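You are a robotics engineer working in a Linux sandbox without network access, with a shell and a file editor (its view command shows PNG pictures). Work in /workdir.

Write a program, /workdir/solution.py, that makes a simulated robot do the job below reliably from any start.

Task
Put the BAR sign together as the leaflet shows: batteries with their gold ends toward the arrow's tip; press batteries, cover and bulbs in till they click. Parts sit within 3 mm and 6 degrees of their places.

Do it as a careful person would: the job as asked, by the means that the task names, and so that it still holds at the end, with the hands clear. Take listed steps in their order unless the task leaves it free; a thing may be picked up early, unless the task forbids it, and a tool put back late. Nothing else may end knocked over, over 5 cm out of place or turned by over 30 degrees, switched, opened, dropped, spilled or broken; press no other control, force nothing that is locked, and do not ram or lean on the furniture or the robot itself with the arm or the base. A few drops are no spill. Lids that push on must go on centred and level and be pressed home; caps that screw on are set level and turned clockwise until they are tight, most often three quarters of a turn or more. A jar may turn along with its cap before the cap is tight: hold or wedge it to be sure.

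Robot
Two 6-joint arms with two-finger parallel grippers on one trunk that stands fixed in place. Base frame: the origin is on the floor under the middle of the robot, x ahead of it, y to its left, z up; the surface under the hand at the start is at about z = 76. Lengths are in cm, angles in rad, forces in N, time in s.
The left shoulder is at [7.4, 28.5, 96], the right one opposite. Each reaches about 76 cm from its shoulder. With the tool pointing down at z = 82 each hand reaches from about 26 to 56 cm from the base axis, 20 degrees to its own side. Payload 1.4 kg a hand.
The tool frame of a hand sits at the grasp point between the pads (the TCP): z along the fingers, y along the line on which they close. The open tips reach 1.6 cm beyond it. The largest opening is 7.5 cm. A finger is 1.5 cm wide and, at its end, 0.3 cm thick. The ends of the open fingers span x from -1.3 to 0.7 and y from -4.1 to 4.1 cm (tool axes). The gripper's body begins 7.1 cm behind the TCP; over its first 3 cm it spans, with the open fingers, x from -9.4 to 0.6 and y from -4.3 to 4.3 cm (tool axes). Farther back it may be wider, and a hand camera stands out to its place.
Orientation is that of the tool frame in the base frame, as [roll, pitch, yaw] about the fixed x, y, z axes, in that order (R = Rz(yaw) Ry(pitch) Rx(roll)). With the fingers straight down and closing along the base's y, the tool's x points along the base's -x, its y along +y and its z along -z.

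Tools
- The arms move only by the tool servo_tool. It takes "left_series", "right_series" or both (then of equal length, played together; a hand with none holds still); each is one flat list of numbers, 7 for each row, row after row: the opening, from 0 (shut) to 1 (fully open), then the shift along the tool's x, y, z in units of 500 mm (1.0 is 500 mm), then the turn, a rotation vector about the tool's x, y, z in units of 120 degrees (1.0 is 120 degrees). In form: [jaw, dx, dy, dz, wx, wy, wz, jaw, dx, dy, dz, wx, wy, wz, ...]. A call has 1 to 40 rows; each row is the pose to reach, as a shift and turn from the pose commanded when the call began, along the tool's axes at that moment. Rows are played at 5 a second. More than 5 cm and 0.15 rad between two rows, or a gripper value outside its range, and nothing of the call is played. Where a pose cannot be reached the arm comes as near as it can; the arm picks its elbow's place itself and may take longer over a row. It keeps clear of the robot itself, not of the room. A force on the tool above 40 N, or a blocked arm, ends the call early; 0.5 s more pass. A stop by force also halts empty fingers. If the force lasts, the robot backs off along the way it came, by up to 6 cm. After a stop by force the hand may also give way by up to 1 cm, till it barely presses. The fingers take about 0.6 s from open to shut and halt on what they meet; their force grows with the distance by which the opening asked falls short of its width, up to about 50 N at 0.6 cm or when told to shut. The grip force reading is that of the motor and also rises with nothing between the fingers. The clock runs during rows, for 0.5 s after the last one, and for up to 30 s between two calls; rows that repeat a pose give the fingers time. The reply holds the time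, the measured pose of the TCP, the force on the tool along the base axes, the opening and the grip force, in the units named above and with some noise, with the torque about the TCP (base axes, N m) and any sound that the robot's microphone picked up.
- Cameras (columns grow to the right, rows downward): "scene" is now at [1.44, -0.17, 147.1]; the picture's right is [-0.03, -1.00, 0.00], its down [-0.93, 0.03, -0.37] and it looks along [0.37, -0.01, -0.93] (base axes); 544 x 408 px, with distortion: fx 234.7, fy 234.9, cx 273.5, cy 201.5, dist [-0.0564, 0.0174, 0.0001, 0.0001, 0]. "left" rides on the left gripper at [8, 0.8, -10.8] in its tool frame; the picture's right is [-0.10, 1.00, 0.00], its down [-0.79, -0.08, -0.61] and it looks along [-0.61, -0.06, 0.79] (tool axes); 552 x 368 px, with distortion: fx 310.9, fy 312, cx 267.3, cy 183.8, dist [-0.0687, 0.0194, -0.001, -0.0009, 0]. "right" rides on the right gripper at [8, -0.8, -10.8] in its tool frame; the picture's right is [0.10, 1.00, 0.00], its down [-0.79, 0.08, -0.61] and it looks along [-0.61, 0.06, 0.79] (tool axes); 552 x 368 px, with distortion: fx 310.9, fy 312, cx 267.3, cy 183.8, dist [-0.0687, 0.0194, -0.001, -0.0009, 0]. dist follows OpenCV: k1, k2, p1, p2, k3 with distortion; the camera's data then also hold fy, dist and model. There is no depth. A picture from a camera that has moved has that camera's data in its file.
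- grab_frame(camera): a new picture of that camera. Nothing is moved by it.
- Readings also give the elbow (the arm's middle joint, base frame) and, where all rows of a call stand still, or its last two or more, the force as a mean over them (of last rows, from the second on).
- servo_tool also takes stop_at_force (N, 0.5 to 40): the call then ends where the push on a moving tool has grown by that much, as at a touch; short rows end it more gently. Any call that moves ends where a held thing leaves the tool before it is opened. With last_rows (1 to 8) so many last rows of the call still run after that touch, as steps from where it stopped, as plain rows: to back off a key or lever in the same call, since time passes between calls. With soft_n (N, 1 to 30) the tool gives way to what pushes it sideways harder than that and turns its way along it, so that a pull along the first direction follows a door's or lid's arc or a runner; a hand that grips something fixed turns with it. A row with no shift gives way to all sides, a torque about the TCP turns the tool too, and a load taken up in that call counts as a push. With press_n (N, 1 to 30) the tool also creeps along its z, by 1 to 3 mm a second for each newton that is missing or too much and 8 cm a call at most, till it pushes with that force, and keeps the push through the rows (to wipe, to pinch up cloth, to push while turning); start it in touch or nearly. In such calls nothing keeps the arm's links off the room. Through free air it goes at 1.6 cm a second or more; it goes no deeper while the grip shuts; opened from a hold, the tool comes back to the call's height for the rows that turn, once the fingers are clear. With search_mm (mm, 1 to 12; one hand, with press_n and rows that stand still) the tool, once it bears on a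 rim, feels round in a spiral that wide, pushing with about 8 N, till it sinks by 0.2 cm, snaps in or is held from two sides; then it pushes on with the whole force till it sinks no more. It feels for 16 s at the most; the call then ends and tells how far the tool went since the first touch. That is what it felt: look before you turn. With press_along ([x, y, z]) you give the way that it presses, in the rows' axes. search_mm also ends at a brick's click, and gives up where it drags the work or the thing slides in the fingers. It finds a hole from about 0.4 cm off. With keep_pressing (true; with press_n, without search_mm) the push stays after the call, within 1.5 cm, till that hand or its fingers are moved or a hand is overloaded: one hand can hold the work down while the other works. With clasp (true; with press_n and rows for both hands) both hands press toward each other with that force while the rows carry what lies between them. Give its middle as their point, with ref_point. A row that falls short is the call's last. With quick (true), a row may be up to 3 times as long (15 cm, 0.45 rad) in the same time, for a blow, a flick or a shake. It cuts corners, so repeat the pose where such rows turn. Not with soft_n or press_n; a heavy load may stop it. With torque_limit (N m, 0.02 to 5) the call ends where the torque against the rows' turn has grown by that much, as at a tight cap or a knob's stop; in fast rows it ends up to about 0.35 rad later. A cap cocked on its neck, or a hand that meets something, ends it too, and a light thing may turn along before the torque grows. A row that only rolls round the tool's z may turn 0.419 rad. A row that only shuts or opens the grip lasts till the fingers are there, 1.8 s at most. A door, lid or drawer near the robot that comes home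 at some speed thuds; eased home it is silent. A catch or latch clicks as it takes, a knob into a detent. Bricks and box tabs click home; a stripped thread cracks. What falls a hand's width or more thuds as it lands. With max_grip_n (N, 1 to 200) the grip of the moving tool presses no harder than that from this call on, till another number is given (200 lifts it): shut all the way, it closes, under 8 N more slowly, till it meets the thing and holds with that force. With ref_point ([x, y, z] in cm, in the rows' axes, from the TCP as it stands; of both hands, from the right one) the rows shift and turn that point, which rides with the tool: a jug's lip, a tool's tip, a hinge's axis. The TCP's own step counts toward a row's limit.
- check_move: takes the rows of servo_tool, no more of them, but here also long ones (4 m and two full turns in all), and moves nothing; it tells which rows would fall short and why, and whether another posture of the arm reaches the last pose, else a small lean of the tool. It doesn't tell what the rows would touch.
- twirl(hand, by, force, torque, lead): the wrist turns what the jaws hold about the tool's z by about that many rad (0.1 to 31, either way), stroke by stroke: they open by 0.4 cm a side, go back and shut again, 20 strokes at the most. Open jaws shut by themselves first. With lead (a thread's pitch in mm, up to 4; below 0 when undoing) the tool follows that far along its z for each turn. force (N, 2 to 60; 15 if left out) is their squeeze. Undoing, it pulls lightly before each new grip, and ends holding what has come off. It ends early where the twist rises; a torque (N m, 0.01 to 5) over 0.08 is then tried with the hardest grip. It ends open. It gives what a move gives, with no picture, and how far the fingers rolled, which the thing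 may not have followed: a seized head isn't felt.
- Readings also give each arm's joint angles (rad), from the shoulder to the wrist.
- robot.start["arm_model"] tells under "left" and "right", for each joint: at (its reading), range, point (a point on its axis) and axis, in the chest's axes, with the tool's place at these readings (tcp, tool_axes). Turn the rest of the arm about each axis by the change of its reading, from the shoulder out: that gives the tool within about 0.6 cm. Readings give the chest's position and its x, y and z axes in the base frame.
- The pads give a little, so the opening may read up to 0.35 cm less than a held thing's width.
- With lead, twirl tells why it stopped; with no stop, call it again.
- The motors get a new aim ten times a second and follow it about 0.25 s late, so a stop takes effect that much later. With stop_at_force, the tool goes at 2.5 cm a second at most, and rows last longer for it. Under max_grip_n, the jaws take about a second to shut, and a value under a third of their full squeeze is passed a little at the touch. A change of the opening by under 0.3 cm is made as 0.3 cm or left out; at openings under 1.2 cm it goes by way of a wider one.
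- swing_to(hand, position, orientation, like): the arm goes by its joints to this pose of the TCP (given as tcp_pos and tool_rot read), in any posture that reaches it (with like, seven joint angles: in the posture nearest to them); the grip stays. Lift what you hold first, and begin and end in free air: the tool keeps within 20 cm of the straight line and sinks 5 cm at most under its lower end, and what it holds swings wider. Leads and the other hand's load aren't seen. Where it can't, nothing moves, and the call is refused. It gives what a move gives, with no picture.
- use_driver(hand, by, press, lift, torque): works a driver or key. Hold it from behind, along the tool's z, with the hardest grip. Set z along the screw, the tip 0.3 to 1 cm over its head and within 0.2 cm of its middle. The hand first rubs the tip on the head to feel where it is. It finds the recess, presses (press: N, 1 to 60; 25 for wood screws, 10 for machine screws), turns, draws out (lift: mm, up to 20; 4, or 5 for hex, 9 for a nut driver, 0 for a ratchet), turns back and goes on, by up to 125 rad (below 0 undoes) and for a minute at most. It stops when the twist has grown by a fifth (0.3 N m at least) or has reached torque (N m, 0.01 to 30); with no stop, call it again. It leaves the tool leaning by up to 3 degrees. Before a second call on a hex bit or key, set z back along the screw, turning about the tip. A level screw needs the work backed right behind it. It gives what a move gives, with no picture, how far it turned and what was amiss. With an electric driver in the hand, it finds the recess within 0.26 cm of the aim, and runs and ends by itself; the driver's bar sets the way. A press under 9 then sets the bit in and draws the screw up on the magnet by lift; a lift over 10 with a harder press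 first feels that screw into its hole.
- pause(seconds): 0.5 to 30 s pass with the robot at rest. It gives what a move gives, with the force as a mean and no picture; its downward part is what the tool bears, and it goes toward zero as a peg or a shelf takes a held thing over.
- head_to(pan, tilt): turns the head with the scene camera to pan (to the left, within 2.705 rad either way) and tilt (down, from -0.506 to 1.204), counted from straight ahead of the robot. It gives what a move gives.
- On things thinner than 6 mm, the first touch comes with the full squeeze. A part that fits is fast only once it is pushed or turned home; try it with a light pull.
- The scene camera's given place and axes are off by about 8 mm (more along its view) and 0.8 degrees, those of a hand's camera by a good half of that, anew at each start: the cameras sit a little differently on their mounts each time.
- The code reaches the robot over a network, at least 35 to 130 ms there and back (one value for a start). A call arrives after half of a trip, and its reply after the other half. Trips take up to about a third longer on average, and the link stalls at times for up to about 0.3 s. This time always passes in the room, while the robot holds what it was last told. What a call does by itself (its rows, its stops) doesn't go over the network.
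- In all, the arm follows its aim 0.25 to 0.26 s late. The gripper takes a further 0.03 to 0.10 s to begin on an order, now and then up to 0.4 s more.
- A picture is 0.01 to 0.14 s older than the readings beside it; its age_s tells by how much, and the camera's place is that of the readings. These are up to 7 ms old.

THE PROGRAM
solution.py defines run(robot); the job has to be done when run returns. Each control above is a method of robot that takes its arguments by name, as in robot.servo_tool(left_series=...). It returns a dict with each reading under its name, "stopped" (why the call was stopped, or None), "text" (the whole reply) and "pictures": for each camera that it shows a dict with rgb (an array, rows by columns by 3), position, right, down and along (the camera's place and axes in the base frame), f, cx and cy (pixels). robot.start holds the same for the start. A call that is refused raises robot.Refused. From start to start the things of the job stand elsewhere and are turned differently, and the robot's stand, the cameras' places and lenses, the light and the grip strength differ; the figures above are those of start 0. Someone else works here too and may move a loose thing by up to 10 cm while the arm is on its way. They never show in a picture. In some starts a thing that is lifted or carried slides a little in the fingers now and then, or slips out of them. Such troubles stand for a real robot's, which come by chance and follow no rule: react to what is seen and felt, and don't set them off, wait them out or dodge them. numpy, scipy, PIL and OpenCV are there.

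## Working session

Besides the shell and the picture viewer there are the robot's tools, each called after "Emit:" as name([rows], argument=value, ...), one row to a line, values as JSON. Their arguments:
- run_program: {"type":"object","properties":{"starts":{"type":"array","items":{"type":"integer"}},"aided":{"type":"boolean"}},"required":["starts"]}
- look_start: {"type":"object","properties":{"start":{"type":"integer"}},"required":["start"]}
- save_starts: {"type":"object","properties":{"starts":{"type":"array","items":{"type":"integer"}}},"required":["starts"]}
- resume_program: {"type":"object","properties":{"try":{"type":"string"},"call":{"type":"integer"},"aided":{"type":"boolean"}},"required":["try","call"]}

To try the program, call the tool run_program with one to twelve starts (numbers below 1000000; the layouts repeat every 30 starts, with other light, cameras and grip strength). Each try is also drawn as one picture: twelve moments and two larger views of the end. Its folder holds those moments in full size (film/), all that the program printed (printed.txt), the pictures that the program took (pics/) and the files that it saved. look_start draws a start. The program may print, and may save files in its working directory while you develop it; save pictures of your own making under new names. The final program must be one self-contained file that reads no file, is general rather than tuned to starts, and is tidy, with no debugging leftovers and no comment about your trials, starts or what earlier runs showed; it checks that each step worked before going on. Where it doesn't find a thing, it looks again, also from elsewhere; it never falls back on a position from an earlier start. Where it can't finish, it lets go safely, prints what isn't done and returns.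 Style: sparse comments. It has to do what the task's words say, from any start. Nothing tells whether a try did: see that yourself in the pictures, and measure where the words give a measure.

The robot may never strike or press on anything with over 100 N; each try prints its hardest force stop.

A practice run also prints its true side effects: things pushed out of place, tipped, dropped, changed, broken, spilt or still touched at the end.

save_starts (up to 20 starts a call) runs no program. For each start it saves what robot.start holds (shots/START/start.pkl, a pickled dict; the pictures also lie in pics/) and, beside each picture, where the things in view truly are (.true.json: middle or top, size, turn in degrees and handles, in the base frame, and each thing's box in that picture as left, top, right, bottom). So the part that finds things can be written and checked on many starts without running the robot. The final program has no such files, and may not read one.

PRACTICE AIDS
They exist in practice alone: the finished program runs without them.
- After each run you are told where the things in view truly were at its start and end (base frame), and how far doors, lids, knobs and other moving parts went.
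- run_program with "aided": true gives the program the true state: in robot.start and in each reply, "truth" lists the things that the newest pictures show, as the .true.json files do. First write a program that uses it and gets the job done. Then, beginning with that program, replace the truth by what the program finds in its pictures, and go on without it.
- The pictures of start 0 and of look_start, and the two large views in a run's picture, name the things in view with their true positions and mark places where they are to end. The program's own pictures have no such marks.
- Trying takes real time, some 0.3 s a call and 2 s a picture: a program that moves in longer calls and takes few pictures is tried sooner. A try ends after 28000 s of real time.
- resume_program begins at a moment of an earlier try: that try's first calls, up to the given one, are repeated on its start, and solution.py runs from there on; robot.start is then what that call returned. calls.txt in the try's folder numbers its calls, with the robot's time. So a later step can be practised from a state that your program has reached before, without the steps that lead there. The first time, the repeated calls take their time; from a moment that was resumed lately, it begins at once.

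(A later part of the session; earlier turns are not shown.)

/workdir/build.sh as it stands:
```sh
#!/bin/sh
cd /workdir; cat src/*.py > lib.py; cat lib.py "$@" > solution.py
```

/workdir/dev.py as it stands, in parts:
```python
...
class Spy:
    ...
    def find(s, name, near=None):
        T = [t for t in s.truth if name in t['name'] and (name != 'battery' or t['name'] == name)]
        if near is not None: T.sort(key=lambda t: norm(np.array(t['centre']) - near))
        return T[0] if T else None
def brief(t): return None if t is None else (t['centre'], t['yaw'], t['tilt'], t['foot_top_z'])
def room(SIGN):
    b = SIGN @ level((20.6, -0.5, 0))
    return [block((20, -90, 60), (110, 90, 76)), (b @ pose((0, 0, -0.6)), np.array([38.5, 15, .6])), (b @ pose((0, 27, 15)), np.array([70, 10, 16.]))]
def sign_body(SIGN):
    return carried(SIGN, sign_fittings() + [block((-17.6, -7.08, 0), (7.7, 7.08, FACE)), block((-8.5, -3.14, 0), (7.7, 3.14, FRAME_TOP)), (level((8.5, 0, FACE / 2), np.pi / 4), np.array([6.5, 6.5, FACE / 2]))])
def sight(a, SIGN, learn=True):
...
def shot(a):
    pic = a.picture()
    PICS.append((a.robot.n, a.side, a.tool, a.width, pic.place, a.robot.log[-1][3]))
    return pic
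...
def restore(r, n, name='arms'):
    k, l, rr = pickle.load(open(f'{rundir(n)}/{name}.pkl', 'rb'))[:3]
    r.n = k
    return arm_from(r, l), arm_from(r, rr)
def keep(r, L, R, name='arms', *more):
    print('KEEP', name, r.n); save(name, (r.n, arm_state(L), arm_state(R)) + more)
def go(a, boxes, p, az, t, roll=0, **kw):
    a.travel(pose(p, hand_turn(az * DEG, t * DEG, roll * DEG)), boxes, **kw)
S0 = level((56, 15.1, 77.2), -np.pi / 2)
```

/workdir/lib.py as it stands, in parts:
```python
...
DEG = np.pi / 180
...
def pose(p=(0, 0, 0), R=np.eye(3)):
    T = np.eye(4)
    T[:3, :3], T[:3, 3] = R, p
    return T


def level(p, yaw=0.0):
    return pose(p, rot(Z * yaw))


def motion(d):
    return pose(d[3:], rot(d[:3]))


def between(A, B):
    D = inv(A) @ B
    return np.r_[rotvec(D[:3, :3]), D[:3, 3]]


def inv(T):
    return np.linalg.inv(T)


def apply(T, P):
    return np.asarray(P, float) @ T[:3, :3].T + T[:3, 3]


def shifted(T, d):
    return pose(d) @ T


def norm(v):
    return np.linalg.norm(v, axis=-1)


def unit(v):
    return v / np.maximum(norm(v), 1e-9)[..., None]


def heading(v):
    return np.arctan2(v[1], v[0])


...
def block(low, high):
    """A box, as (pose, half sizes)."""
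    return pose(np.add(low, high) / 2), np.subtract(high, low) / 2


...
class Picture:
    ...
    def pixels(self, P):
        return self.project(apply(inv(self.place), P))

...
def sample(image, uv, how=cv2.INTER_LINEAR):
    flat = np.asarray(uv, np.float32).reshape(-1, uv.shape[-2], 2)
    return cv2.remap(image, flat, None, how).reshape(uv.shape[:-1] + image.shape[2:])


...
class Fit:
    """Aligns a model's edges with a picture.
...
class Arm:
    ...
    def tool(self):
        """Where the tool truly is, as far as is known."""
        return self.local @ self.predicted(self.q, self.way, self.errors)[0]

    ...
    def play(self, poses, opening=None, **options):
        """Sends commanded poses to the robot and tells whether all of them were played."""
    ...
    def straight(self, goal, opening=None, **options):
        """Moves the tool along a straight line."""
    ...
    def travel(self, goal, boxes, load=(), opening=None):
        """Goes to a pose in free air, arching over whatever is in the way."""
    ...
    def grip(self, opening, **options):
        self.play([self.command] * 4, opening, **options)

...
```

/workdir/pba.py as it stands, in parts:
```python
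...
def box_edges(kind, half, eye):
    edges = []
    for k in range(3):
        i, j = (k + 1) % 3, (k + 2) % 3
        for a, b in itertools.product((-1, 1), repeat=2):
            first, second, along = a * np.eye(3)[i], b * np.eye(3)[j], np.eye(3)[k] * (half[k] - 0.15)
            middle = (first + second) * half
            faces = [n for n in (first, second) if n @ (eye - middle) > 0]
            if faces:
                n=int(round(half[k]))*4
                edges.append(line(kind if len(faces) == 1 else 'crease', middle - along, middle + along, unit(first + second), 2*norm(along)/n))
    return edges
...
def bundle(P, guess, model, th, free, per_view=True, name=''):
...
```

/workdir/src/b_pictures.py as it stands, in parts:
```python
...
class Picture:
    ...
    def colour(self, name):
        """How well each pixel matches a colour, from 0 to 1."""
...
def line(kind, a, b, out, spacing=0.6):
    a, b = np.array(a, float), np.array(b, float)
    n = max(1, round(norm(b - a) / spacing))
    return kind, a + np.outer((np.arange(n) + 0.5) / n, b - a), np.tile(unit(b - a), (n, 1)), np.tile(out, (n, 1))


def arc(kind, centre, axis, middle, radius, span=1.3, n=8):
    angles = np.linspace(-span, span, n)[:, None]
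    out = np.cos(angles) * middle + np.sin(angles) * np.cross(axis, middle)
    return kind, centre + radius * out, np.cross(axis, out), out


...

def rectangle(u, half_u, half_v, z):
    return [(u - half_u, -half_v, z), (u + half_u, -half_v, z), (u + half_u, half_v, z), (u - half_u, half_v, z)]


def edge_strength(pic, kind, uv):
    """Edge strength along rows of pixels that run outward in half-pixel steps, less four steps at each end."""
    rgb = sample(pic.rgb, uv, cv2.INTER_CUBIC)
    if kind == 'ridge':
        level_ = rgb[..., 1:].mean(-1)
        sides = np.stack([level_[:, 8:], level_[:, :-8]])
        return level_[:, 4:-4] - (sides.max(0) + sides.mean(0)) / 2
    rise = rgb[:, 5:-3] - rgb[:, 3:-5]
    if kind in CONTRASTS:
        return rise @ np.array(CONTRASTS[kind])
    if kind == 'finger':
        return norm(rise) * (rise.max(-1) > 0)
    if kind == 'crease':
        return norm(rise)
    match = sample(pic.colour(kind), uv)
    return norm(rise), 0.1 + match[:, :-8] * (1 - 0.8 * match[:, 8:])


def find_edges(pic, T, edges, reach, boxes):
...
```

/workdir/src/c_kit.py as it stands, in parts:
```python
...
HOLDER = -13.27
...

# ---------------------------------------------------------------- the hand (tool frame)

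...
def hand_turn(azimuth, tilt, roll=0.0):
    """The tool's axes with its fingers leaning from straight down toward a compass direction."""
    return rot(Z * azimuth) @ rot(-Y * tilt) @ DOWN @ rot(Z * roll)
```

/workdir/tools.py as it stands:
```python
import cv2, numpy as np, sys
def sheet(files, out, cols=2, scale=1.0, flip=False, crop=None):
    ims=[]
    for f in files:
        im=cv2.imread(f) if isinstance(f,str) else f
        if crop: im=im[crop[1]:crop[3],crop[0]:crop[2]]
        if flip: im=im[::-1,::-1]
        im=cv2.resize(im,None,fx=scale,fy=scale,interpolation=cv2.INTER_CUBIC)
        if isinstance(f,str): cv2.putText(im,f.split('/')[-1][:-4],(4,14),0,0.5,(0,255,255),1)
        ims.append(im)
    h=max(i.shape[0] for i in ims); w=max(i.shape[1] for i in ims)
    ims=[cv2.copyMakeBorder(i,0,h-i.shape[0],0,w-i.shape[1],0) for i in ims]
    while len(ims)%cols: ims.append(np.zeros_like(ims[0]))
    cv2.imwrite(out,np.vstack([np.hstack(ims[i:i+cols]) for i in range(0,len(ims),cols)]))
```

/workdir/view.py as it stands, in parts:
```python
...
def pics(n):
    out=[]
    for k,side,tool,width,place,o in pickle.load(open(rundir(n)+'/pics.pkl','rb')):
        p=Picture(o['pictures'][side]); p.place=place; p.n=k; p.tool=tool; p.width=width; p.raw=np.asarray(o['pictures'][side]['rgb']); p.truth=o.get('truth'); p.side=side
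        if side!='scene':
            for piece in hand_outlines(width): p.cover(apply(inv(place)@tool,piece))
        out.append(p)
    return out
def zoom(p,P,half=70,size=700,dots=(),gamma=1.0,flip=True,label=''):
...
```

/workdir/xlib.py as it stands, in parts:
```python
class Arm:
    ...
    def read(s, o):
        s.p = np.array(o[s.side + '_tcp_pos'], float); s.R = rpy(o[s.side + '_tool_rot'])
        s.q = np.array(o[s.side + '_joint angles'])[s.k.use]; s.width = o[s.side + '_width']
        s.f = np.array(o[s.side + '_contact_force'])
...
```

View /workdir/v/a.png

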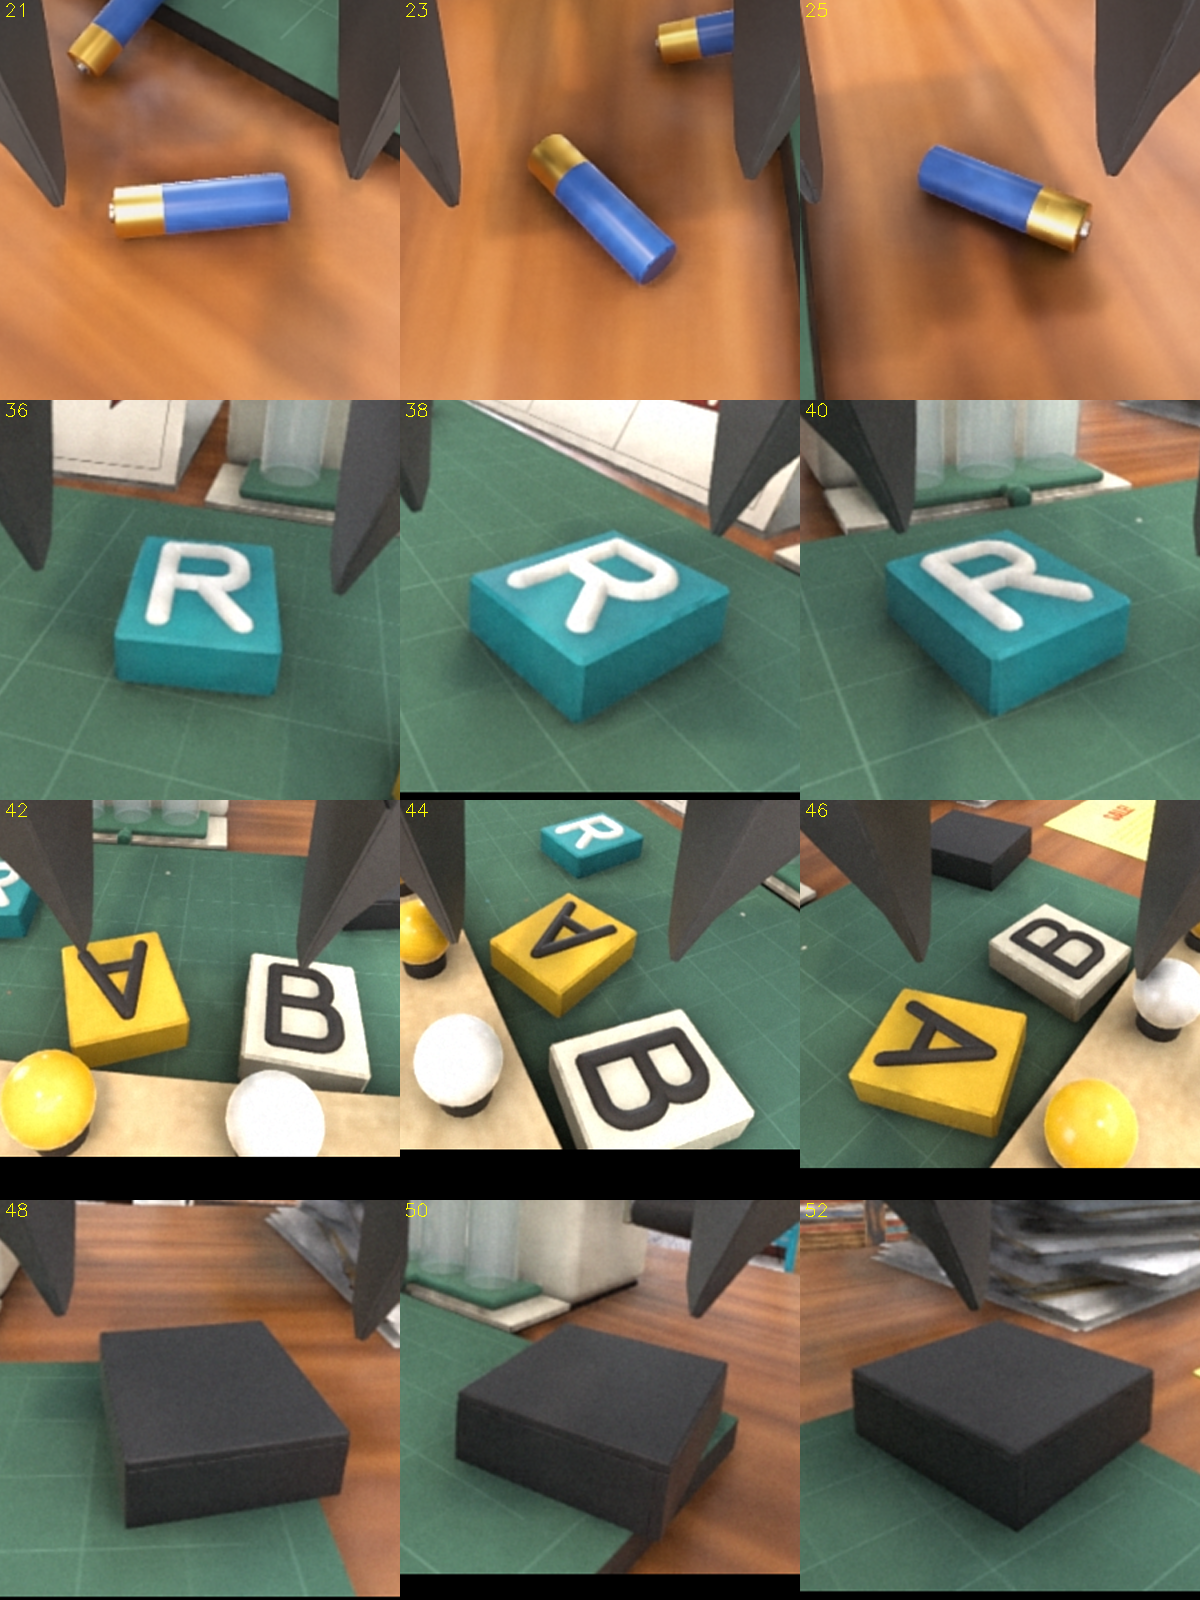

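```bash
cd /workdir && sed -i 's/n=int(round(half\[k\]))\*4/n=4 if k==2 else 10/; s/if n @ (eye - middle) > 0\]/if n @ eye > (2.5 if abs(n[2])<.5 else 1)]/' pba.py && python3 pba.py
```

```text
bat [-2.5   0.96  2.31  0.72  0.71] common [ 0.   -0.01  0.01  0.08  0.17 -0.02] med 0.13026783409222017
teal [2.17 2.72 0.8 ] common [-0.04 -0.01 -0.    0.01 -0.03 -0.09] med 0.4145741515134216
yellow [2.19 2.69 0.74] common [ 0.    0.01  0.01  0.01  0.27 -0.01] med 0.13030524568969667
cream [2.19 2.68 0.8 ] common [-0.   -0.02 -0.01  0.06 -0.22  0.03] med 0.17603450178042057
cover [3.32 2.94 1.03] common [-0.01  0.   -0.   -0.14 -0.09 -0.15] med 0.2048927007873047
bulb [ 1.25 -1.77  0.87 -2.77  0.57] common [ 0.   -0.01 -0.   -0.13 -0.15  0.2 ] med 0.22202595871398634
```

View /workdir/v/a.png

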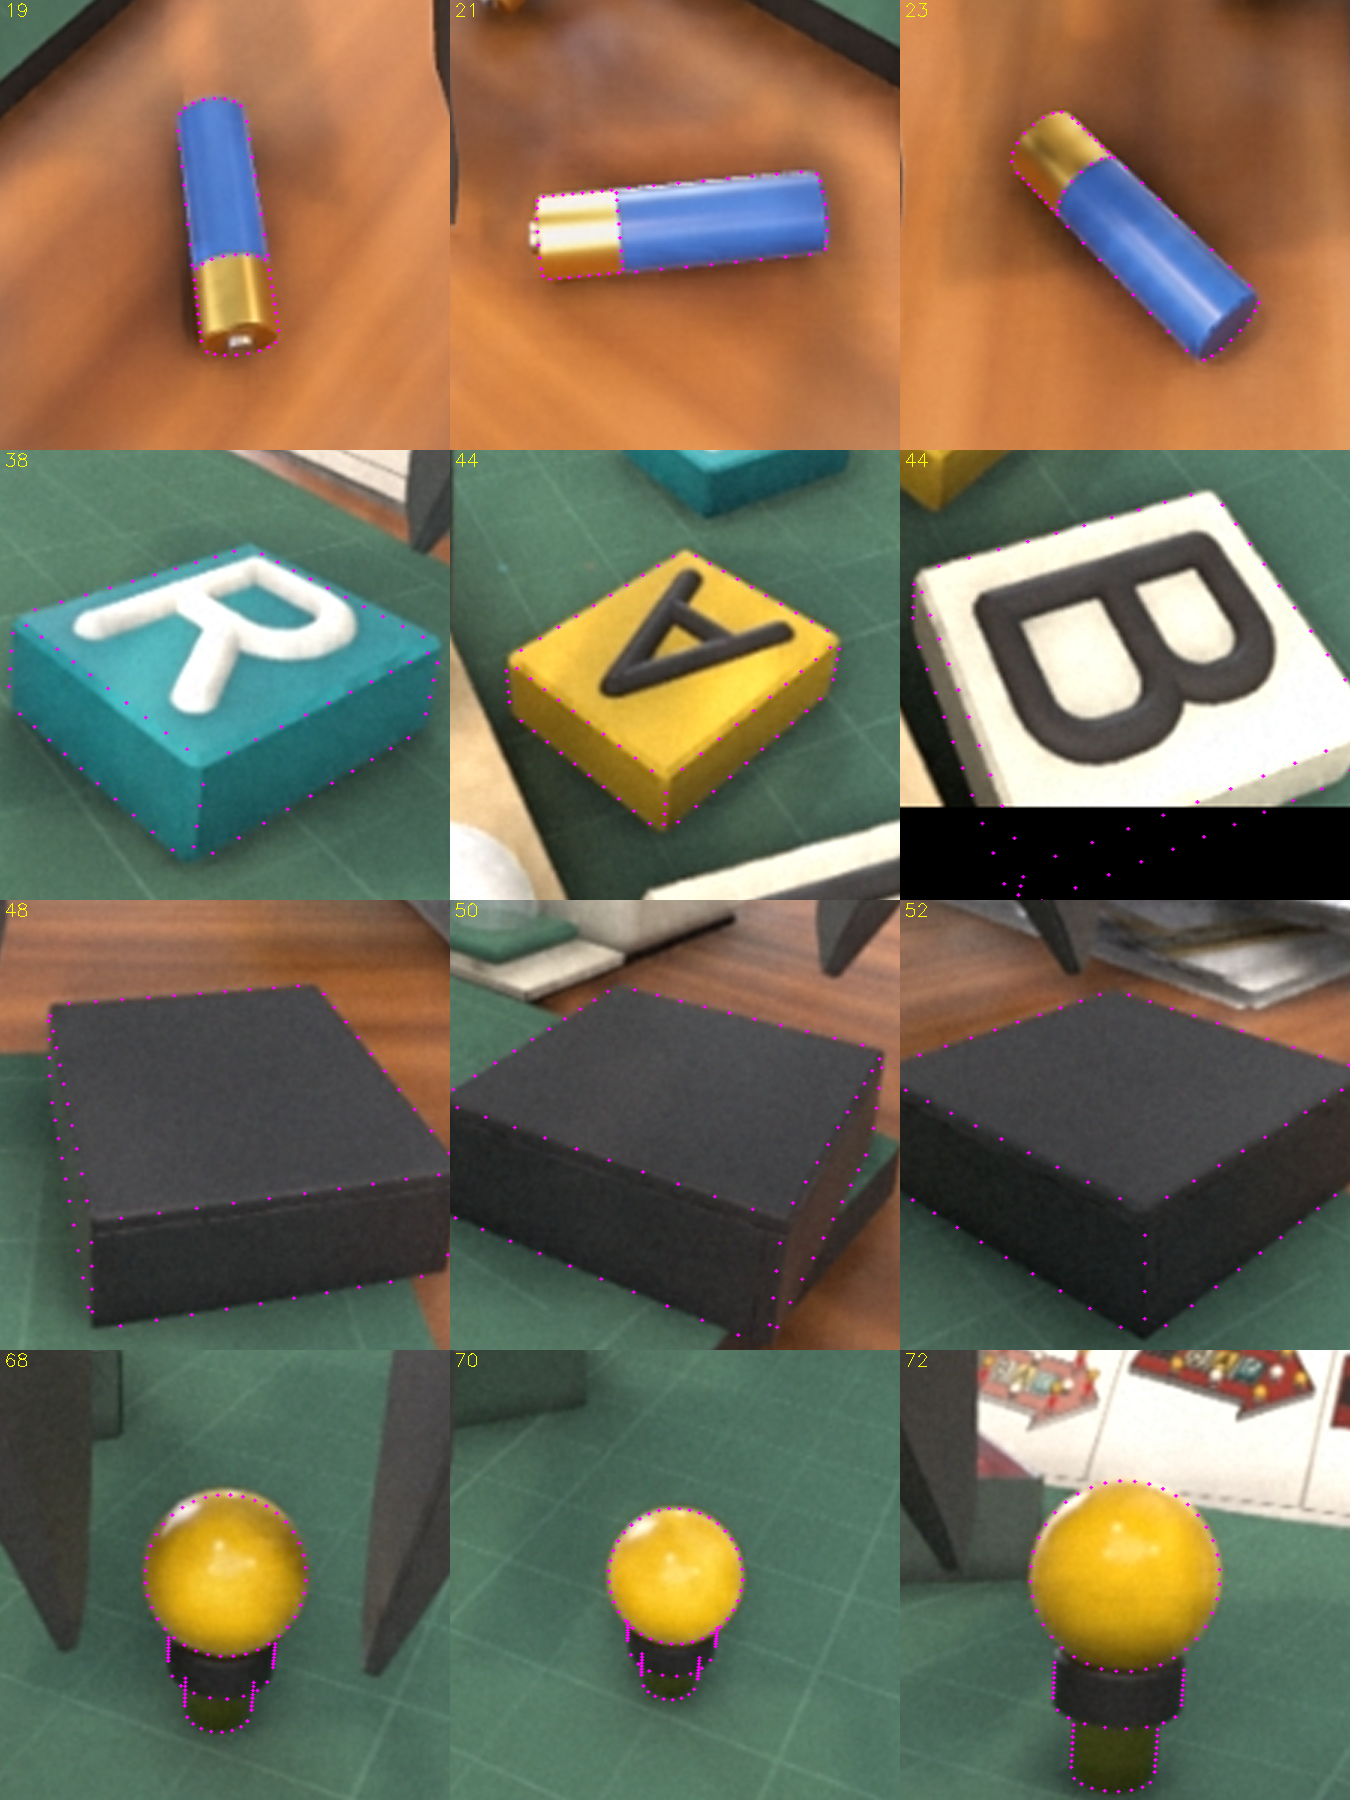

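```bash
cd /workdir && cat > t2.py <<'E'
from view import *
P=pics(9); ims=[]
for kind,Q in (('cream',P[10:13]),('yellow',P[10:13]),('teal',P[7:10])):
    Ts,th=pickle.load(open(f'/tmp/{kind}.pkl','rb'))
    for i in (0,2):
        u,v=np.meshgrid(np.arange(-250,250)/100,-np.arange(-300,300)/100)
        uv=Q[i].pixels(apply(Ts[i],np.stack([u,v,np.full(u.shape,.95)],-1)))
        im=sample(np.ascontiguousarray(Q[i].raw[...,::-1]),uv,cv2.INTER_CUBIC).copy()
        for a in range(50,500,100): im[::4,a]=(255,0,255)
        for a in range(100,600,100): im[a,::4]=(255,0,255)
        ims.append(im)
sheet(ims[::2]+ims[1::2],'v/a.png',cols=3,scale=.9)
E
python3 t2.py
```

```text
(no output)
```

View /workdir/v/a.png

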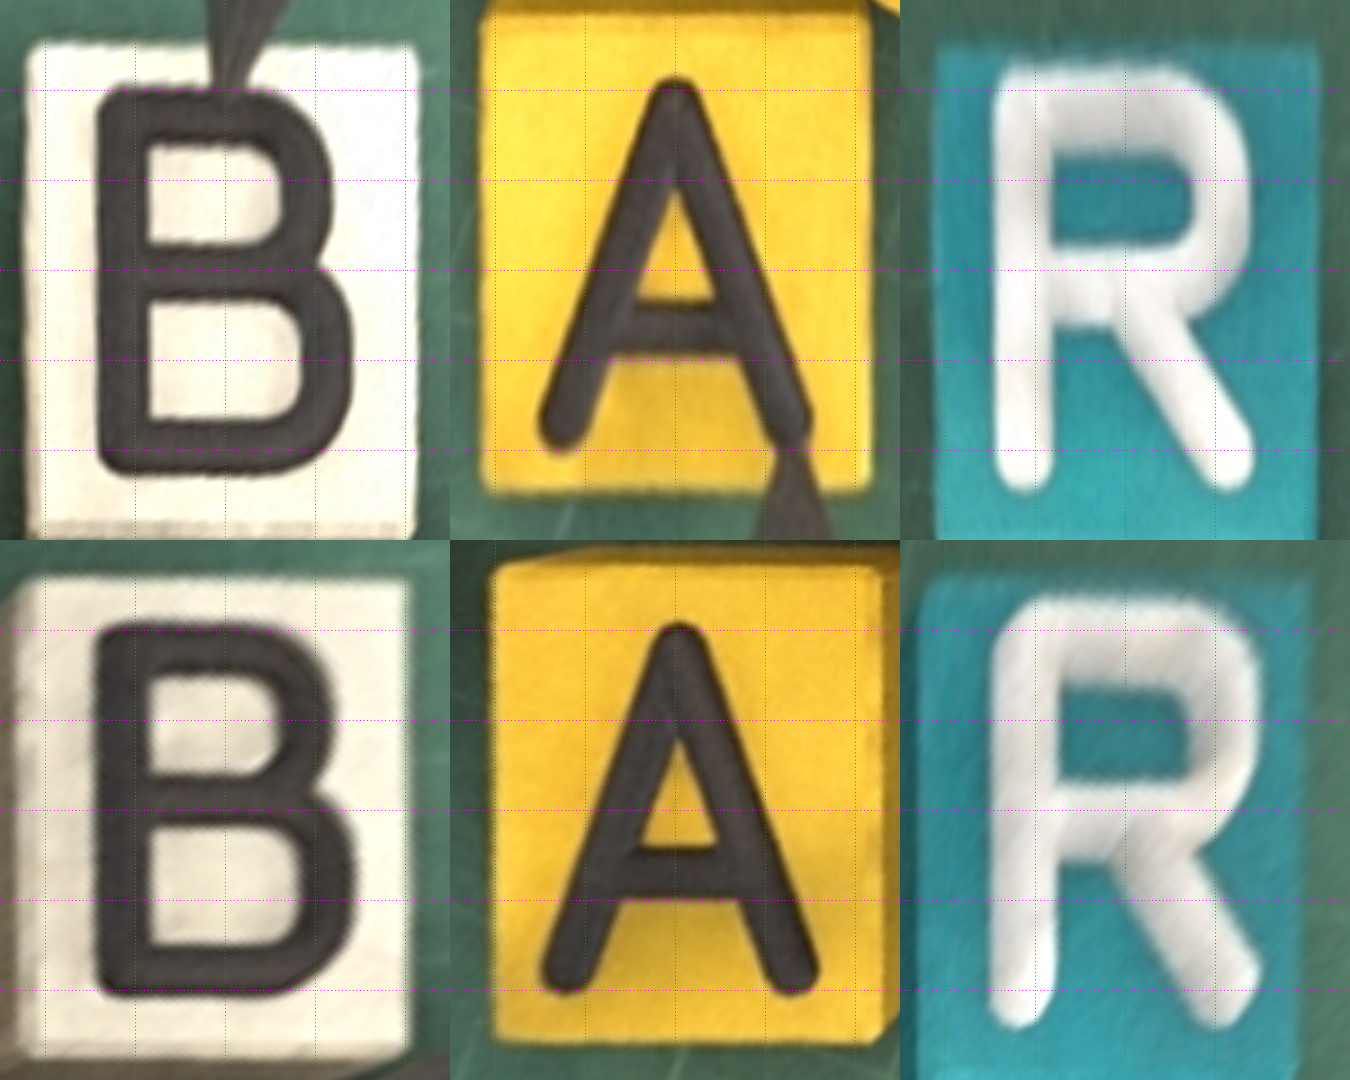

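```bash
cd /workdir && python3 - <<'E'
s=open('src/b_pictures.py').read()
s=s.replace('''    match = sample(pic.colour(kind), uv)
    return norm(rise), 0.1 + match[:, :-8] * (1 - 0.8 * match[:, 8:])
''','''    match = sample(pic.colour(kind), uv)
    deeper = sample(pic.colour(kind), uv - 5 * (uv[:, 1:2] - uv[:, :1]))
    return norm(rise), 0.1 + np.maximum(match, 0.8 * deeper)[:, :-8] * (1 - 0.8 * match[:, 8:])
''')
s=s.replace('''def rectangle(''','''def box_edges(kind, half, bevel, eye):
    """The outline of a box with rounded edges."""
    edges = []
    for k, a, b in itertools.product(range(3), (-1, 1), (-1, 1)):
        along, first, second = np.roll(np.eye(3), -k, 0) * [[1], [a], [b]]
        middle, run = (first + second) * (half - bevel), along * (half - 0.2)
        if (first @ (eye - middle)) * (second @ (eye - middle)) < 0:
            out = unit(np.cross(along, eye - middle))
            out *= np.sign(out @ (first + second))
            edges.append(line(kind, middle + bevel * out - run, middle + bevel * out + run, out, 0.33))
    return edges


def drum_edges(kind, axis, low, high, radius, eye, ends):
    """The sides of a cylinder, and the outline of the ends whose direction along the axis is listed."""
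    up = eye - axis * (eye @ axis)
    lean, up = min(0.9, radius / norm(up)), unit(up)
    edges = []
    for s in (-1, 1):
        out = lean * up + s * np.sqrt(1 - lean ** 2) * np.cross(axis, up)
        edges.append(line(kind, low * axis + radius * out, high * axis + radius * out, out, 0.22))
    for s in ends:
        centre = axis * (high if s > 0 else low)
        edges.append(arc(kind, centre, axis, -up, radius, 1.1) if s * axis @ (eye - centre) > 0 else
                     arc(kind, centre, axis, up, radius, 1.1)[:3] + (np.tile(s * axis, (8, 1)),))
    return edges


def ball_edges(kind, radius, eye):
    view, ratio = unit(eye), radius / norm(eye)
    middle = unit(Z - view * view[2] + 1e-3 * X)
    return [arc(kind, view * radius * ratio, view, middle, radius * np.sqrt(1 - ratio ** 2), 3.06, 44)]


def rectangle(''')
open('src/b_pictures.py','w').write(s)
E
./build.sh; cat > t2.py <<'E'
import pba
from pba import bundle
from view import *
LET = {'cream': [[(-1.1, -1.85), (-1.1, 1.85)], [(-1.1, 1.85), (0.35, 1.85), (0.75, 1.65), (0.93, 1.2), (0.93, 0.8), (0.75, 0.35), (0.35, 0.12), (-1.1, 0.12)], [(0.35, 0.12), (0.95, -0.15), (1.17, -0.6), (1.17, -1.15), (0.95, -1.6), (0.45, -1.85), (-1.1, -1.85)]],
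 'yellow': [[(-1.25, -1.85), (0, 1.85), (1.25, -1.85)], [(-0.85, -0.72), (0.85, -0.72)]],
 'teal': [[(-1.12, -1.85), (-1.12, 1.85), (0.4, 1.85), (0.85, 1.62), (1.07, 1.15), (1.07, 0.65), (0.85, 0.2), (0.4, -0.05), (-1.12, -0.05)], [(0.05, -0.05), (1.12, -1.85)]]}
def prep(strokes):
    V=np.array(sorted({p for s in strokes for p in s})); idx={tuple(v):i for i,v in enumerate(V)}
    segs=[(idx[a],idx[b]) for s in strokes for a,b in zip(s,s[1:])]
    dense=np.vstack([np.linspace(V[a],V[b],40) for a,b in segs]); S=[]
    for a,b in segs:
        n=max(1,round(norm(V[b]-V[a])/.3)); t=unit(V[b]-V[a])
        for f in (np.arange(n)+.5)/n:
            for s in(-1,1):
                p=V[a]+f*(V[b]-V[a])+s*.5*np.array([t[1],-t[0]])
                if norm(dense-p).min()>.44: S.append((a,b,f,s))
    return V,np.array(S)
def boxe(kind, half, bevel, eye, ref=np.array([2.1,2.6,.75])):
    edges = []
    for k, a, b in itertools.product(range(3), (-1, 1), (-1, 1)):
        along, first, second = np.roll(np.eye(3), -k, 0) * [[1], [a], [b]]
        middle, run = (first + second) * (half - bevel), along * (ref - 0.1); m0=(first+second)*ref
        if (first @ (eye - m0)) * (second @ (eye - m0)) < 0:
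            out = unit(np.cross(along, eye - middle)); out *= np.sign(out @ (first + second))
            edges.append(line(kind, middle + bevel * out - run, middle + bevel * out + run, out, 0.33))
    return edges
P=pics(9); P4=[]; ims=[]
for kind, c, yaw, Q in (('teal', (62.1, -19.5), -81, P[7:10]+P[11:12]), ('yellow', (55.9, -28), 111, P[10:13]), ('cream', (55.3, -35.4), -96, P[10:13])):
    V,S=prep(LET[kind]); a,b=S[:,0].astype(int),S[:,1].astype(int)
    def model(e,t):
        W=np.c_[V*t[6:8]+t[8:10],np.full(len(V),t[4])]; C=W[a]+S[:,2:3]*(W[b]-W[a]); T=unit(W[b]-W[a]); m=np.cross(T,Z)*S[:,3:]
        n=unit(np.cross(T,e-C)); n*=np.sign((n*m).sum(1))[:,None]; n=np.where(n[:,2:]<0,m,n)
        return boxe(kind,t[:3],t[3],e)+[('bright' if kind=='teal' else 'hole',C+t[5]*n,T,n)]
    for free in ([2,3,4,5,6,7,8,9],):
        th,Ts,im=bundle(Q, level(c + (78.1,), yaw * DEG), model, [2.2,2.7,.85,.1,.85,.3,1,1,0,0], free, name=kind)
    ims+=im[:3]
sheet(ims,'v/a.png',cols=3)
E
python3 t2.py
```

```text
teal [ 2.2   2.7   0.85  0.19  0.84  0.3   1.03  0.99 -0.   -0.03] common [-0.01 -0.01 -0.    0.03 -0.17 -0.05] med 0.1895857916239948
yellow [ 2.2   2.7   0.88  0.23  0.82  0.29  1.01  0.98 -0.   -0.  ] common [0.01 0.01 0.01 0.01 0.31 0.05] med 0.08519669700476687
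cream [ 2.2   2.7   0.85  0.18  0.81  0.29  1.02  0.97 -0.04  0.  ] common [-0.01 -0.01 -0.    0.09 -0.23  0.06] med 0.15924927664521943
```

```bash
cd /workdir && python3 - <<'E'
s=open('src/c_kit.py').read()
parts='''# ---------------------------------------------------------------- the parts

LETTERS = {
    'B': [[(-1.16, 0.12), (0.32, 0.12), (0.72, 0.34), (0.91, 0.78), (0.91, 1.16), (0.72, 1.6), (0.32, 1.8), (-1.16, 1.8),
           (-1.16, -1.8), (0.42, -1.8), (0.93, -1.55), (1.15, -1.12), (1.15, -0.58), (0.93, -0.15), (0.32, 0.12)]],
    'A': [[(-1.26, -1.81), (0, 1.81), (1.26, -1.81)], [(-0.86, -0.71), (0.86, -0.71)]],
    'R': [[(-1.15, -1.84), (-1.15, 1.8), (0.41, 1.8), (0.88, 1.57), (1.1, 1.11), (1.1, 0.61), (0.88, 0.17), (0.41, -0.08),
           (-1.15, -0.08)], [(0.05, -0.08), (1.15, -1.84)]],
}


class Battery:
    """Its x axis points to the gold end."""
    name, colour, half = 'battery', 'blue', np.array([2.5, 0.715, 0.715])

    def edges(self, eye):
        band = arc('blue', 0.96 * X, X, unit(eye * (0, 1, 1)), 0.715, 1.1)[:3] + (np.tile(X, (8, 1)),)
        return drum_edges('blue', X, -2.5, 0.96, 0.715, eye, [-1]) + drum_edges('crease', X, 0.96, 2.31, 0.715, eye, [1]) + [band]


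class Cover:
    name, colour, half = 'cover', 'black', np.array([3.33, 2.95, 1.04])

    def edges(self, eye):
        return box_edges('black', self.half, 0.04, eye)


class Tile:
    half = np.array([2.2, 2.7, 0.86])

    def __init__(self, letter, colour):
        self.name, self.colour = 'tile ' + letter, colour
        self.ink = 'white' if colour == 'teal' else 'black'
        strokes = [(np.r_[a, 0.82], np.r_[b, 0.82]) for stroke in LETTERS[letter] for a, b in zip(stroke, stroke[1:])]
        self.spine = np.vstack([line('', a, b, Z, 0.1)[1] for a, b in strokes])
        sides = [line('', a, b, s * unit(np.cross(b - a, Z)), 0.3)[1:] for a, b in strokes for s in (-1, 1)]
        P, along, out = (np.vstack(column) for column in zip(*sides))
        alone = norm((P + 0.5 * out)[:, None] - self.spine).min(1) > 0.44
        self.flanks = P[alone], along[alone], out[alone]

    def edges(self, eye):
        edges = box_edges(self.colour, self.half, 0.2, eye)
        if eye[2] > 2:
            P, along, flat = self.flanks
            out = unit(np.cross(along, eye - P))
            out *= np.sign((out * flat).sum(1))[:, None]
            out = np.where(out[:, 2:] < 0, flat, out)
            edges.append(('bright' if self.ink == 'white' else 'hole', P + 0.295 * out, along, out))
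        return edges


class Bulb:
    """Its origin is the globe's centre; the stem points along -z."""
    half = np.full(3, 1.25)
    COLLAR, FOOT = -1.77, -2.82

    def __init__(self, colour):
        self.name, self.colour = colour + ' bulb', colour

    def edges(self, eye):
        edges = drum_edges('black', Z, self.COLLAR, -1.15, 0.87, eye, [-1])
        edges += drum_edges('crease', Z, self.FOOT, self.COLLAR - 0.3, 0.57, eye, [-1])
        shown = [norm(np.cross(e[1], unit(e[1] - eye))) > 1.35 for e in edges]
        return ball_edges(self.colour, 1.25, eye) + [(e[0],) + tuple(a[m] for a in e[1:]) for e, m in zip(edges, shown)]


'''
s=s.replace('# ---------------------------------------------------------------- the hand (tool',parts+'# ---------------------------------------------------------------- the hand (tool')
open('src/c_kit.py','w').write(s)
E
cat >> dev.py <<'E'
def words(a):
    return ' | '.join(l for l in a.reply['text'].split('\n') if not l.startswith(('left_', 'right_', 'chest', 'head', 't:', 'left joints', 'right joints')))
def look(a, pic, shape, guess, spread=(.05, .05, .05, .3, .3, .3), reaches=(12, 8, 5, 3, 2), boxes=()):
    f = Fit(pic, guess, shape.edges, spread, reaches, boxes)
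    print('  look', shape.name, f.count, round(f.share, 2), 'moved', f.motion[:3] / DEG, f.motion[3:], 'sd', f.spread[:3] / DEG, f.spread[3:])
    return f.pose
def rel(seat, T):
    d = between(seat, T); return f'{d[3:]} {d[:3] / DEG}'
def down(a): return (a.tool[:3, :3].T @ -Z).tolist()
E
cat > x.py <<'E'
def main(r):
    L, R = restore(r, 9)
    boxes = room(S0) + sign_body(S0) + [block((41, -43, 77), (53, -18, 82)), block((45.7, -11.3, 77), (48.9, -8.3, 81.3))]
    go(R, boxes, (35, -35, 90), -10, 10)
    B, shape = level((34.9, 18.8, 76.715), 135 * DEG), Battery()
    G = pose((0, 0, 0), hand_turn(np.pi, 10 * DEG)) @ pose((0.1, 0, -1.0))
    L.travel(shifted(B @ G, Z * 2.5), boxes, opening=4)
    B = look(L, shot(L), shape, B, (.001, .02, .1, .5, .5, .15))
    B = level(B[:3, 3], heading(B[:3, 0]))
    L.straight(B @ G); L.grip(0, max_grip_n=25)
    L.straight(shifted(L.tool, Z * 4))
    held = inv(L.tool) @ look(L, shot(L), shape, L.tool @ inv(G), (.001, .05, .03, .3, .05, .3))
    seat = S0 @ pose((HOLDER, 1.49, 2.78))
    L.travel(shifted(seat @ inv(held), Z * 2.5), boxes)
    for h in (1.6, 1.45):
        pic = sight(L, S0); held = inv(L.tool) @ look(L, pic, shape, L.tool @ held, (.001, .05, .03, .3, .05, .3)); print('  rel', rel(seat, L.tool @ held))
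        L.straight(shifted(seat @ inv(held), Z * h))
    pic = sight(L, S0); held = inv(L.tool) @ look(L, pic, shape, L.tool @ held, (.001, .05, .03, .3, .05, .3)); print('  rel', rel(seat, L.tool @ held), brief(r.find('battery', seat[:3, 3])))
    keep(r, L, R, 'hover', held)
    for n, search in ((5, 0), (8, 3), (25, 0)):
        L.play([L.command] * 10, press_n=n, press_along=down(L), **({'search_mm': search} if search else {})); print(words(L))
        pic = sight(L, S0, False); held = inv(L.tool) @ look(L, pic, shape, L.tool @ held, (.001, .05, .03, .3, .05, .3)); print('  rel', rel(seat, L.tool @ held), brief(r.find('battery', seat[:3, 3])))
    L.grip(2.1); L.straight(shifted(L.tool, Z * 3)); sight(L, S0); print(brief(r.find('battery', seat[:3, 3])))
    keep(r, L, R)
E
./build.sh dev.py x.py
```

```text
(no output)
```

Emit:
resume_program(try="runs/009_start0", call=74, aided=true)

```text
start 0: the program ran to its end; ended at 179 s after 22 calls; force stops 0; side effects: marquee arrow is still touched; picture: runs/010_start0/film.png
truly, at the start (base frame, cm): cream letter tile middle [55.3, -35.4, 78.2], turned -96.0 degrees; yellow letter tile middle [55.9, -28.0, 78.2], turned 111.0 degrees; teal letter tile middle [62.1, -19.5, 78.2], turned -81.0 degrees; yellow globe bulb middle [43.9, -21.5, 79.9], turned -90.0 degrees; yellow globe bulb middle [49.7, -21.5, 79.9], turned -90.0 degrees; white globe bulb middle [43.9, -33.5, 79.9], turned -90.0 degrees; white globe bulb middle [49.7, -33.5, 79.9], turned -90.0 degrees; yellow globe bulb middle [49.7, -27.5, 79.9], turned -90.0 degrees; yellow globe bulb middle [49.7, -39.5, 79.9], turned -90.0 degrees; white globe bulb middle [43.9, -39.5, 79.9], turned -90.0 degrees; yellow globe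 bulb middle [43.9, -27.5, 79.9], turned -90.0 degrees; battery middle [34.9, 18.8, 76.7], turned 135.0 degrees; battery middle [38.9, 25.5, 77.4], turned -179.0 degrees; battery cover middle [66.0, -41.2, 78.2], turned 9.0 degrees; blunt pencil middle [42.5, -65.1, 76.4], turned -91.0 degrees; blunt pencil middle [44.7, -65.1, 76.4], turned -90.0 degrees
truly, at the end (base frame, cm): cream letter tile middle [55.3, -35.4, 78.2], turned -96.0 degrees; yellow letter tile middle [55.9, -28.0, 78.2], turned 111.0 degrees; teal letter tile middle [62.1, -19.5, 78.2], turned -81.0 degrees; yellow globe bulb middle [47.3, -9.8, 79.2], turned -70.0 degrees; yellow globe bulb middle [49.7, -21.5, 79.9], turned -90.0 degrees; white globe bulb middle [43.9, -33.5, 79.9], turned -90.0 degrees; white globe bulb middle [49.7, -33.5, 79.9], turned -90.0 degrees; yellow globe bulb middle [49.7, -27.5, 79.9], turned -90.0 degrees; yellow globe bulb middle [49.7, -39.5, 79.9], turned -90.0 degrees; white globe bulb middle [43.9, -39.5, 79.9], turned -90.0 degrees; yellow globe bulb middle [43.9, -27.5, 79.9], turned -90.0 degrees; battery middle [57.4, 28.4, 79.9], turned -90.0 degrees; battery middle [38.9, 25.5, 77.4], turned -179.0 degrees; battery cover middle [66.0, -41.2, 78.2], turned 9.0 degrees; arrow sign middle [55.9, 14.8, 78.8], turned -90.0 degrees; booklet stapler middle [79.5, 48.0, 79.1], turned -90.0 degrees
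truly, parts that move: coin tube rack slides from 0 (shut) to 40 (open) mm: -0 at the start, -0 to -0 on the way, -0 at the end; coin sorter crank turns from 0 (shut) to 360 (open) degrees: -0 at the start, -0 to -0 on the way, -0 at the end
.07]
  rel [-0.09 -0.19  1.16] [-0.4   0.14  0.03]
86 servo l 2  [57.22 27.96 82.6 ] F [-3.5  1.  -0.2] w 1.34 21.8 {'t': 157.0}
  sight [57.26 27.88 82.4 ] 139 0.95 miss [0.01 0.08 0.01] [-0.01 -0.03  0.11] sd [0.01 0.01 0.01]
  look battery 24 1.0 moved [-0.   -0.   -0.05] [ 0.01 -0.    0.01] sd [0.06 0.65 0.59] [0.07 0.02 0.07]
  rel [-0.02 -0.18  1.27] [-0.39 -0.04  0.01] ([57.3, 28.2, 81.4], -90.0, 19, [80.4, 82.3])
KEEP hover 87
88 servo l 10 {'press_n': 5} [57.48 28.01 81.6 ] F [3.6 0.2 3.9] w 1.34 22.0 {'t': 159.9}

  sight [57.53 28.01 81.41] 135 0.94 miss [-0.04  0.12  0.06] [0.04 0.02 0.08] sd [0.01 0.01 0.01]
  look battery 17 0.74 moved [ 0.   -1.04  0.16] [ 0.07 -0.01  0.1 ] sd [0.06 0.76 0.72] [0.1  0.03 0.09]
  rel [-0.12  0.04  0.43] [ 0.34 -0.9   0.26] ([57.5, 28.4, 80.4], -90.0, 18, [79.5, 81.4])
90 servo l 10 {'press_n': 8, 'search_mm': 3} [57.27 28.17 81.17] F [-8.2 -0.4 -1.6] w 1.34 21.7 {'stopped': 'stopped in row 10 (left hand): it sank and bears again, or is held from two sides; the commanded pose is now the measured one', 't': 171.7, 'the left tool went since the first touch': [-0.14, 0.0, -0.45], 'heard': 'snap', 'stopped in row 10 (left hand)': 'it sank and bears again, or is held from two sides; the commanded pose is now the measured one'}
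the left tool went since the first touch: [-0.14, 0.0, -0.45] | heard: snap | stopped in row 10 (left hand): it sank and bears again, or is held from two sides; the commanded pose is now the measured one
  sight [57.28 28.3  81.04] 122 0.92 miss [ 0.2  -0.17 -0.04] [-0.08 -0.08 -0.41] sd [0.01 0.01 0.01]
  look battery 17 0.74 moved [ 0.   -0.33 -0.16] [-0.01  0.01 -0.01] sd [0.06 0.67 0.6 ] [0.1  0.02 0.09]
  rel [-0.12  0.04 -0.05] [ 0.81 -1.21 -0.36] ([57.4, 28.4, 80.0], -90.0, 18, [79.0, 80.9])
92 servo l 10 {'press_n': 25} [57.37 28.08 80.81] F [ 3.1  0.4 16.2] w 1.34 22.3 {'t': 174.5}

  sight [57.57 28.04 80.64] 119 0.92 miss [-0.1   0.09  0.32] [ 0.01 -0.01  0.15] sd [0.01 0.01 0.01]
  look battery 17 0.74 moved [ 0.    0.52 -0.  ] [ 0.06 -0.01  0.06] sd [0.06 0.67 0.58] [0.1  0.02 0.09]
  rel [-0.05  0.04 -0.02] [ 1.32 -0.71 -0.39] ([57.4, 28.4, 79.9], -90.0, 17, [79.0, 80.9])
94 servo l 4  [57.29 28.2  81.15] F [ 0.6 -1.2 -0.3] w 2.13 0.1 {'t': 177.5}
95 servo l 3  [57.32 28.03 81.08] F [-6.4  0.   3.8] w 2.13 0.4 {'t': 178.7}
  sight [57.41 28.08 81.18] 132 0.92 miss [ 0.07  0.04 -0.2 ] [0.05 0.   0.03] sd [0.01 0.01 0.01]
([57.4, 28.4, 79.9], -90.0, 17, [79.0, 80.9])
KEEP arms 96
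```

```bash
cd /workdir; head -20 runs/010_start0/printed.txt; python3 -c "
from view import *
for n,name,kw,o in pickle.load(open('runs/010_start0/log.pkl','rb')):
    if n>=92 and name!='grab_frame':
        print(n,np.array(kw['left_series']).reshape(-1,7)[:4]*[7.5,50,50,50,120,120,120]); print(o['text'][:330])
P=pics(10)
H=apply(S0,(HOLDER,0,2.5))
sheet([zoom(p,H,110,450,gamma=.8) for p in P[-6:]],'v/a.png',cols=3)
"
```

```text
75 servo r 21  [ 34.98 -34.78  89.6 ] F [ 2.3 -1.   0.4] w 7.48 0.1 {'t': 139.3}
76 servo l 18  [34.58 18.88 80.18] F [-0.5  1.1  0.7] w 4.0 0.1 {'t': 143.6}
  look battery 64 0.94 moved [ 0.   -0.24  0.74] [-0.    0.2  -0.11] sd [0.06 0.58 0.26] [0.05 0.01 0.07]
78 servo l 3  [34.65 18.74 77.67] F [3.5 0.8 1.5] w 4.0 0.0 {'t': 145.0}
79 servo l 4 {'max_grip_n': 25} [34.43 18.56 77.65] F [-0.6  0.3  2.3] w 1.34 22.0 {'t': 147.4}
80 servo l 3  [34.26 18.53 81.68] F [-0.2  0.3 -0.8] w 1.34 21.8 {'t': 148.6}
  look battery 24 1.0 moved [-0.   -0.07  0.14] [-0.09  0.03 -0.12] sd [0.06 0.67 0.62] [0.07 0.02 0.07]
82 servo l 24  [57.47 28.26 83.47] F [ 3.6 -1.   1.6] w 1.34 22.1 {'t': 154.3}
  sight [57.42 28.08 83.35] 134 0.92 miss [ 0.08 -0.04 -0.05] [ 0.02 -0.06 -0.09] sd [0.01 0.01 0.01]
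  look battery 24 1.0 moved [0.   0.39 0.25] [-0.05  0.01 -0.06] sd [0.06 0.68 0.62] [0.07 0.02 0.07]
  rel [-0.09  0.05  2.17] [-0.04  0.33  0.28]
84 servo l 2  [57.23 28.23 82.53] F [ 5.3 -0.6 -0.1] w 1.34 22.6 {'t': 155.6}
  sight [57.25 28.05 82.3 ] 137 0.93 miss [ 0.01 -0.02  0.01] [ 0.07 -0.06  0.01] sd [0.01 0.01 0.01]
  look battery 24 1.0 moved [-0.    0.08  0.14] [-0.03  0.   -0.02] sd [0.06 0.66 0.59] [0.07 0.02 0.07]
  rel [-0.09 -0.19  1.16] [-0.4   0.14  0.03]
86 servo l 2  [57.22 27.96 82.6 ] F [-3.5  1.  -0.2] w 1.34 21.8 {'t': 157.0}
  sight [57.26 27.88 82.4 ] 139 0.95 miss [0.01 0.08 0.01] [-0.01 -0.03  0.11] sd [0.01 0.01 0.01]
  look battery 24 1.0 moved [-0.   -0.   -0.05] [ 0.01 -0.    0.01] sd [0.06 0.65 0.59] [0.07 0.02 0.07]
  rel [-0.02 -0.18  1.27] [-0.39 -0.04  0.01] ([57.3, 28.2, 81.4], -90.0, 19, [80.4, 82.3])
KEEP hover 87
92 [[ 0.  0.  0.  0. -0. -0.  0.]
 [ 0.  0.  0.  0. -0. -0.  0.]
 [ 0.  0.  0.  0. -0. -0.  0.]
 [ 0.  0.  0.  0. -0. -0.  0.]]
t: 174.5
left_tcp_pos: [57.37, 28.08, 80.81]
left_tool_rot: [-3.108, 0.136, -1.602]
left_contact_force: [3.1, 0.4, 16.2]
left_mean force: [2.5, 0.6, 12.63]
left_ft_torque: [0.2, 0.16, 0.13]
left_width: 1.34
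left_gripper_force: 22.3
left_joint angles: [-0.003, 1.098, 0.0, 0.822, 1.183, 1.707, 1.531]
left_elbow: [31.49, 30.1, 108.
94 [[ 2.1 -0.   0.   0.  -0.   0.   0. ]
 [ 2.1 -0.   0.   0.  -0.   0.   0. ]
 [ 2.1 -0.   0.   0.  -0.   0.   0. ]
 [ 2.1 -0.   0.   0.  -0.   0.   0. ]]
t: 177.5
left_tcp_pos: [57.29, 28.2, 81.15]
left_tool_rot: [-3.107, 0.136, -1.601]
left_contact_force: [0.6, -1.2, -0.3]
left_mean force: [1.92, 0.14, 0.23]
left_ft_torque: [0.02, -0.01, 0.0]
left_width: 2.13
left_gripper_force: 0.1
left_joint angles: [-0.005, 1.087, 0.0, 0.827, 1.185, 1.707, 1.531]
left_elbow: [31.41, 30.1, 108
95 [[ 2.1  -0.2  -0.12 -2.33  0.53  0.25 -0.07]
 [ 2.1  -0.4  -0.14 -3.81  0.53  0.25 -0.07]
 [ 2.1  -0.4  -0.14 -3.81  0.53  0.25 -0.07]]
t: 178.7
left_tcp_pos: [57.32, 28.03, 81.08]
left_tool_rot: [-3.105, 0.135, -1.604]
left_contact_force: [-6.4, 0.0, 3.8]
left_ft_torque: [0.01, 0.11, 0.0]
left_width: 2.13
left_gripper_force: 0.4
left_joint angles: [-0.003, 1.089, 0.0, 0.829, 1.182, 1.705, 1.529]
left_elbow: [31.39, 30.08, 108.21]
right_tcp_pos: [34.93, -34.79, 
```

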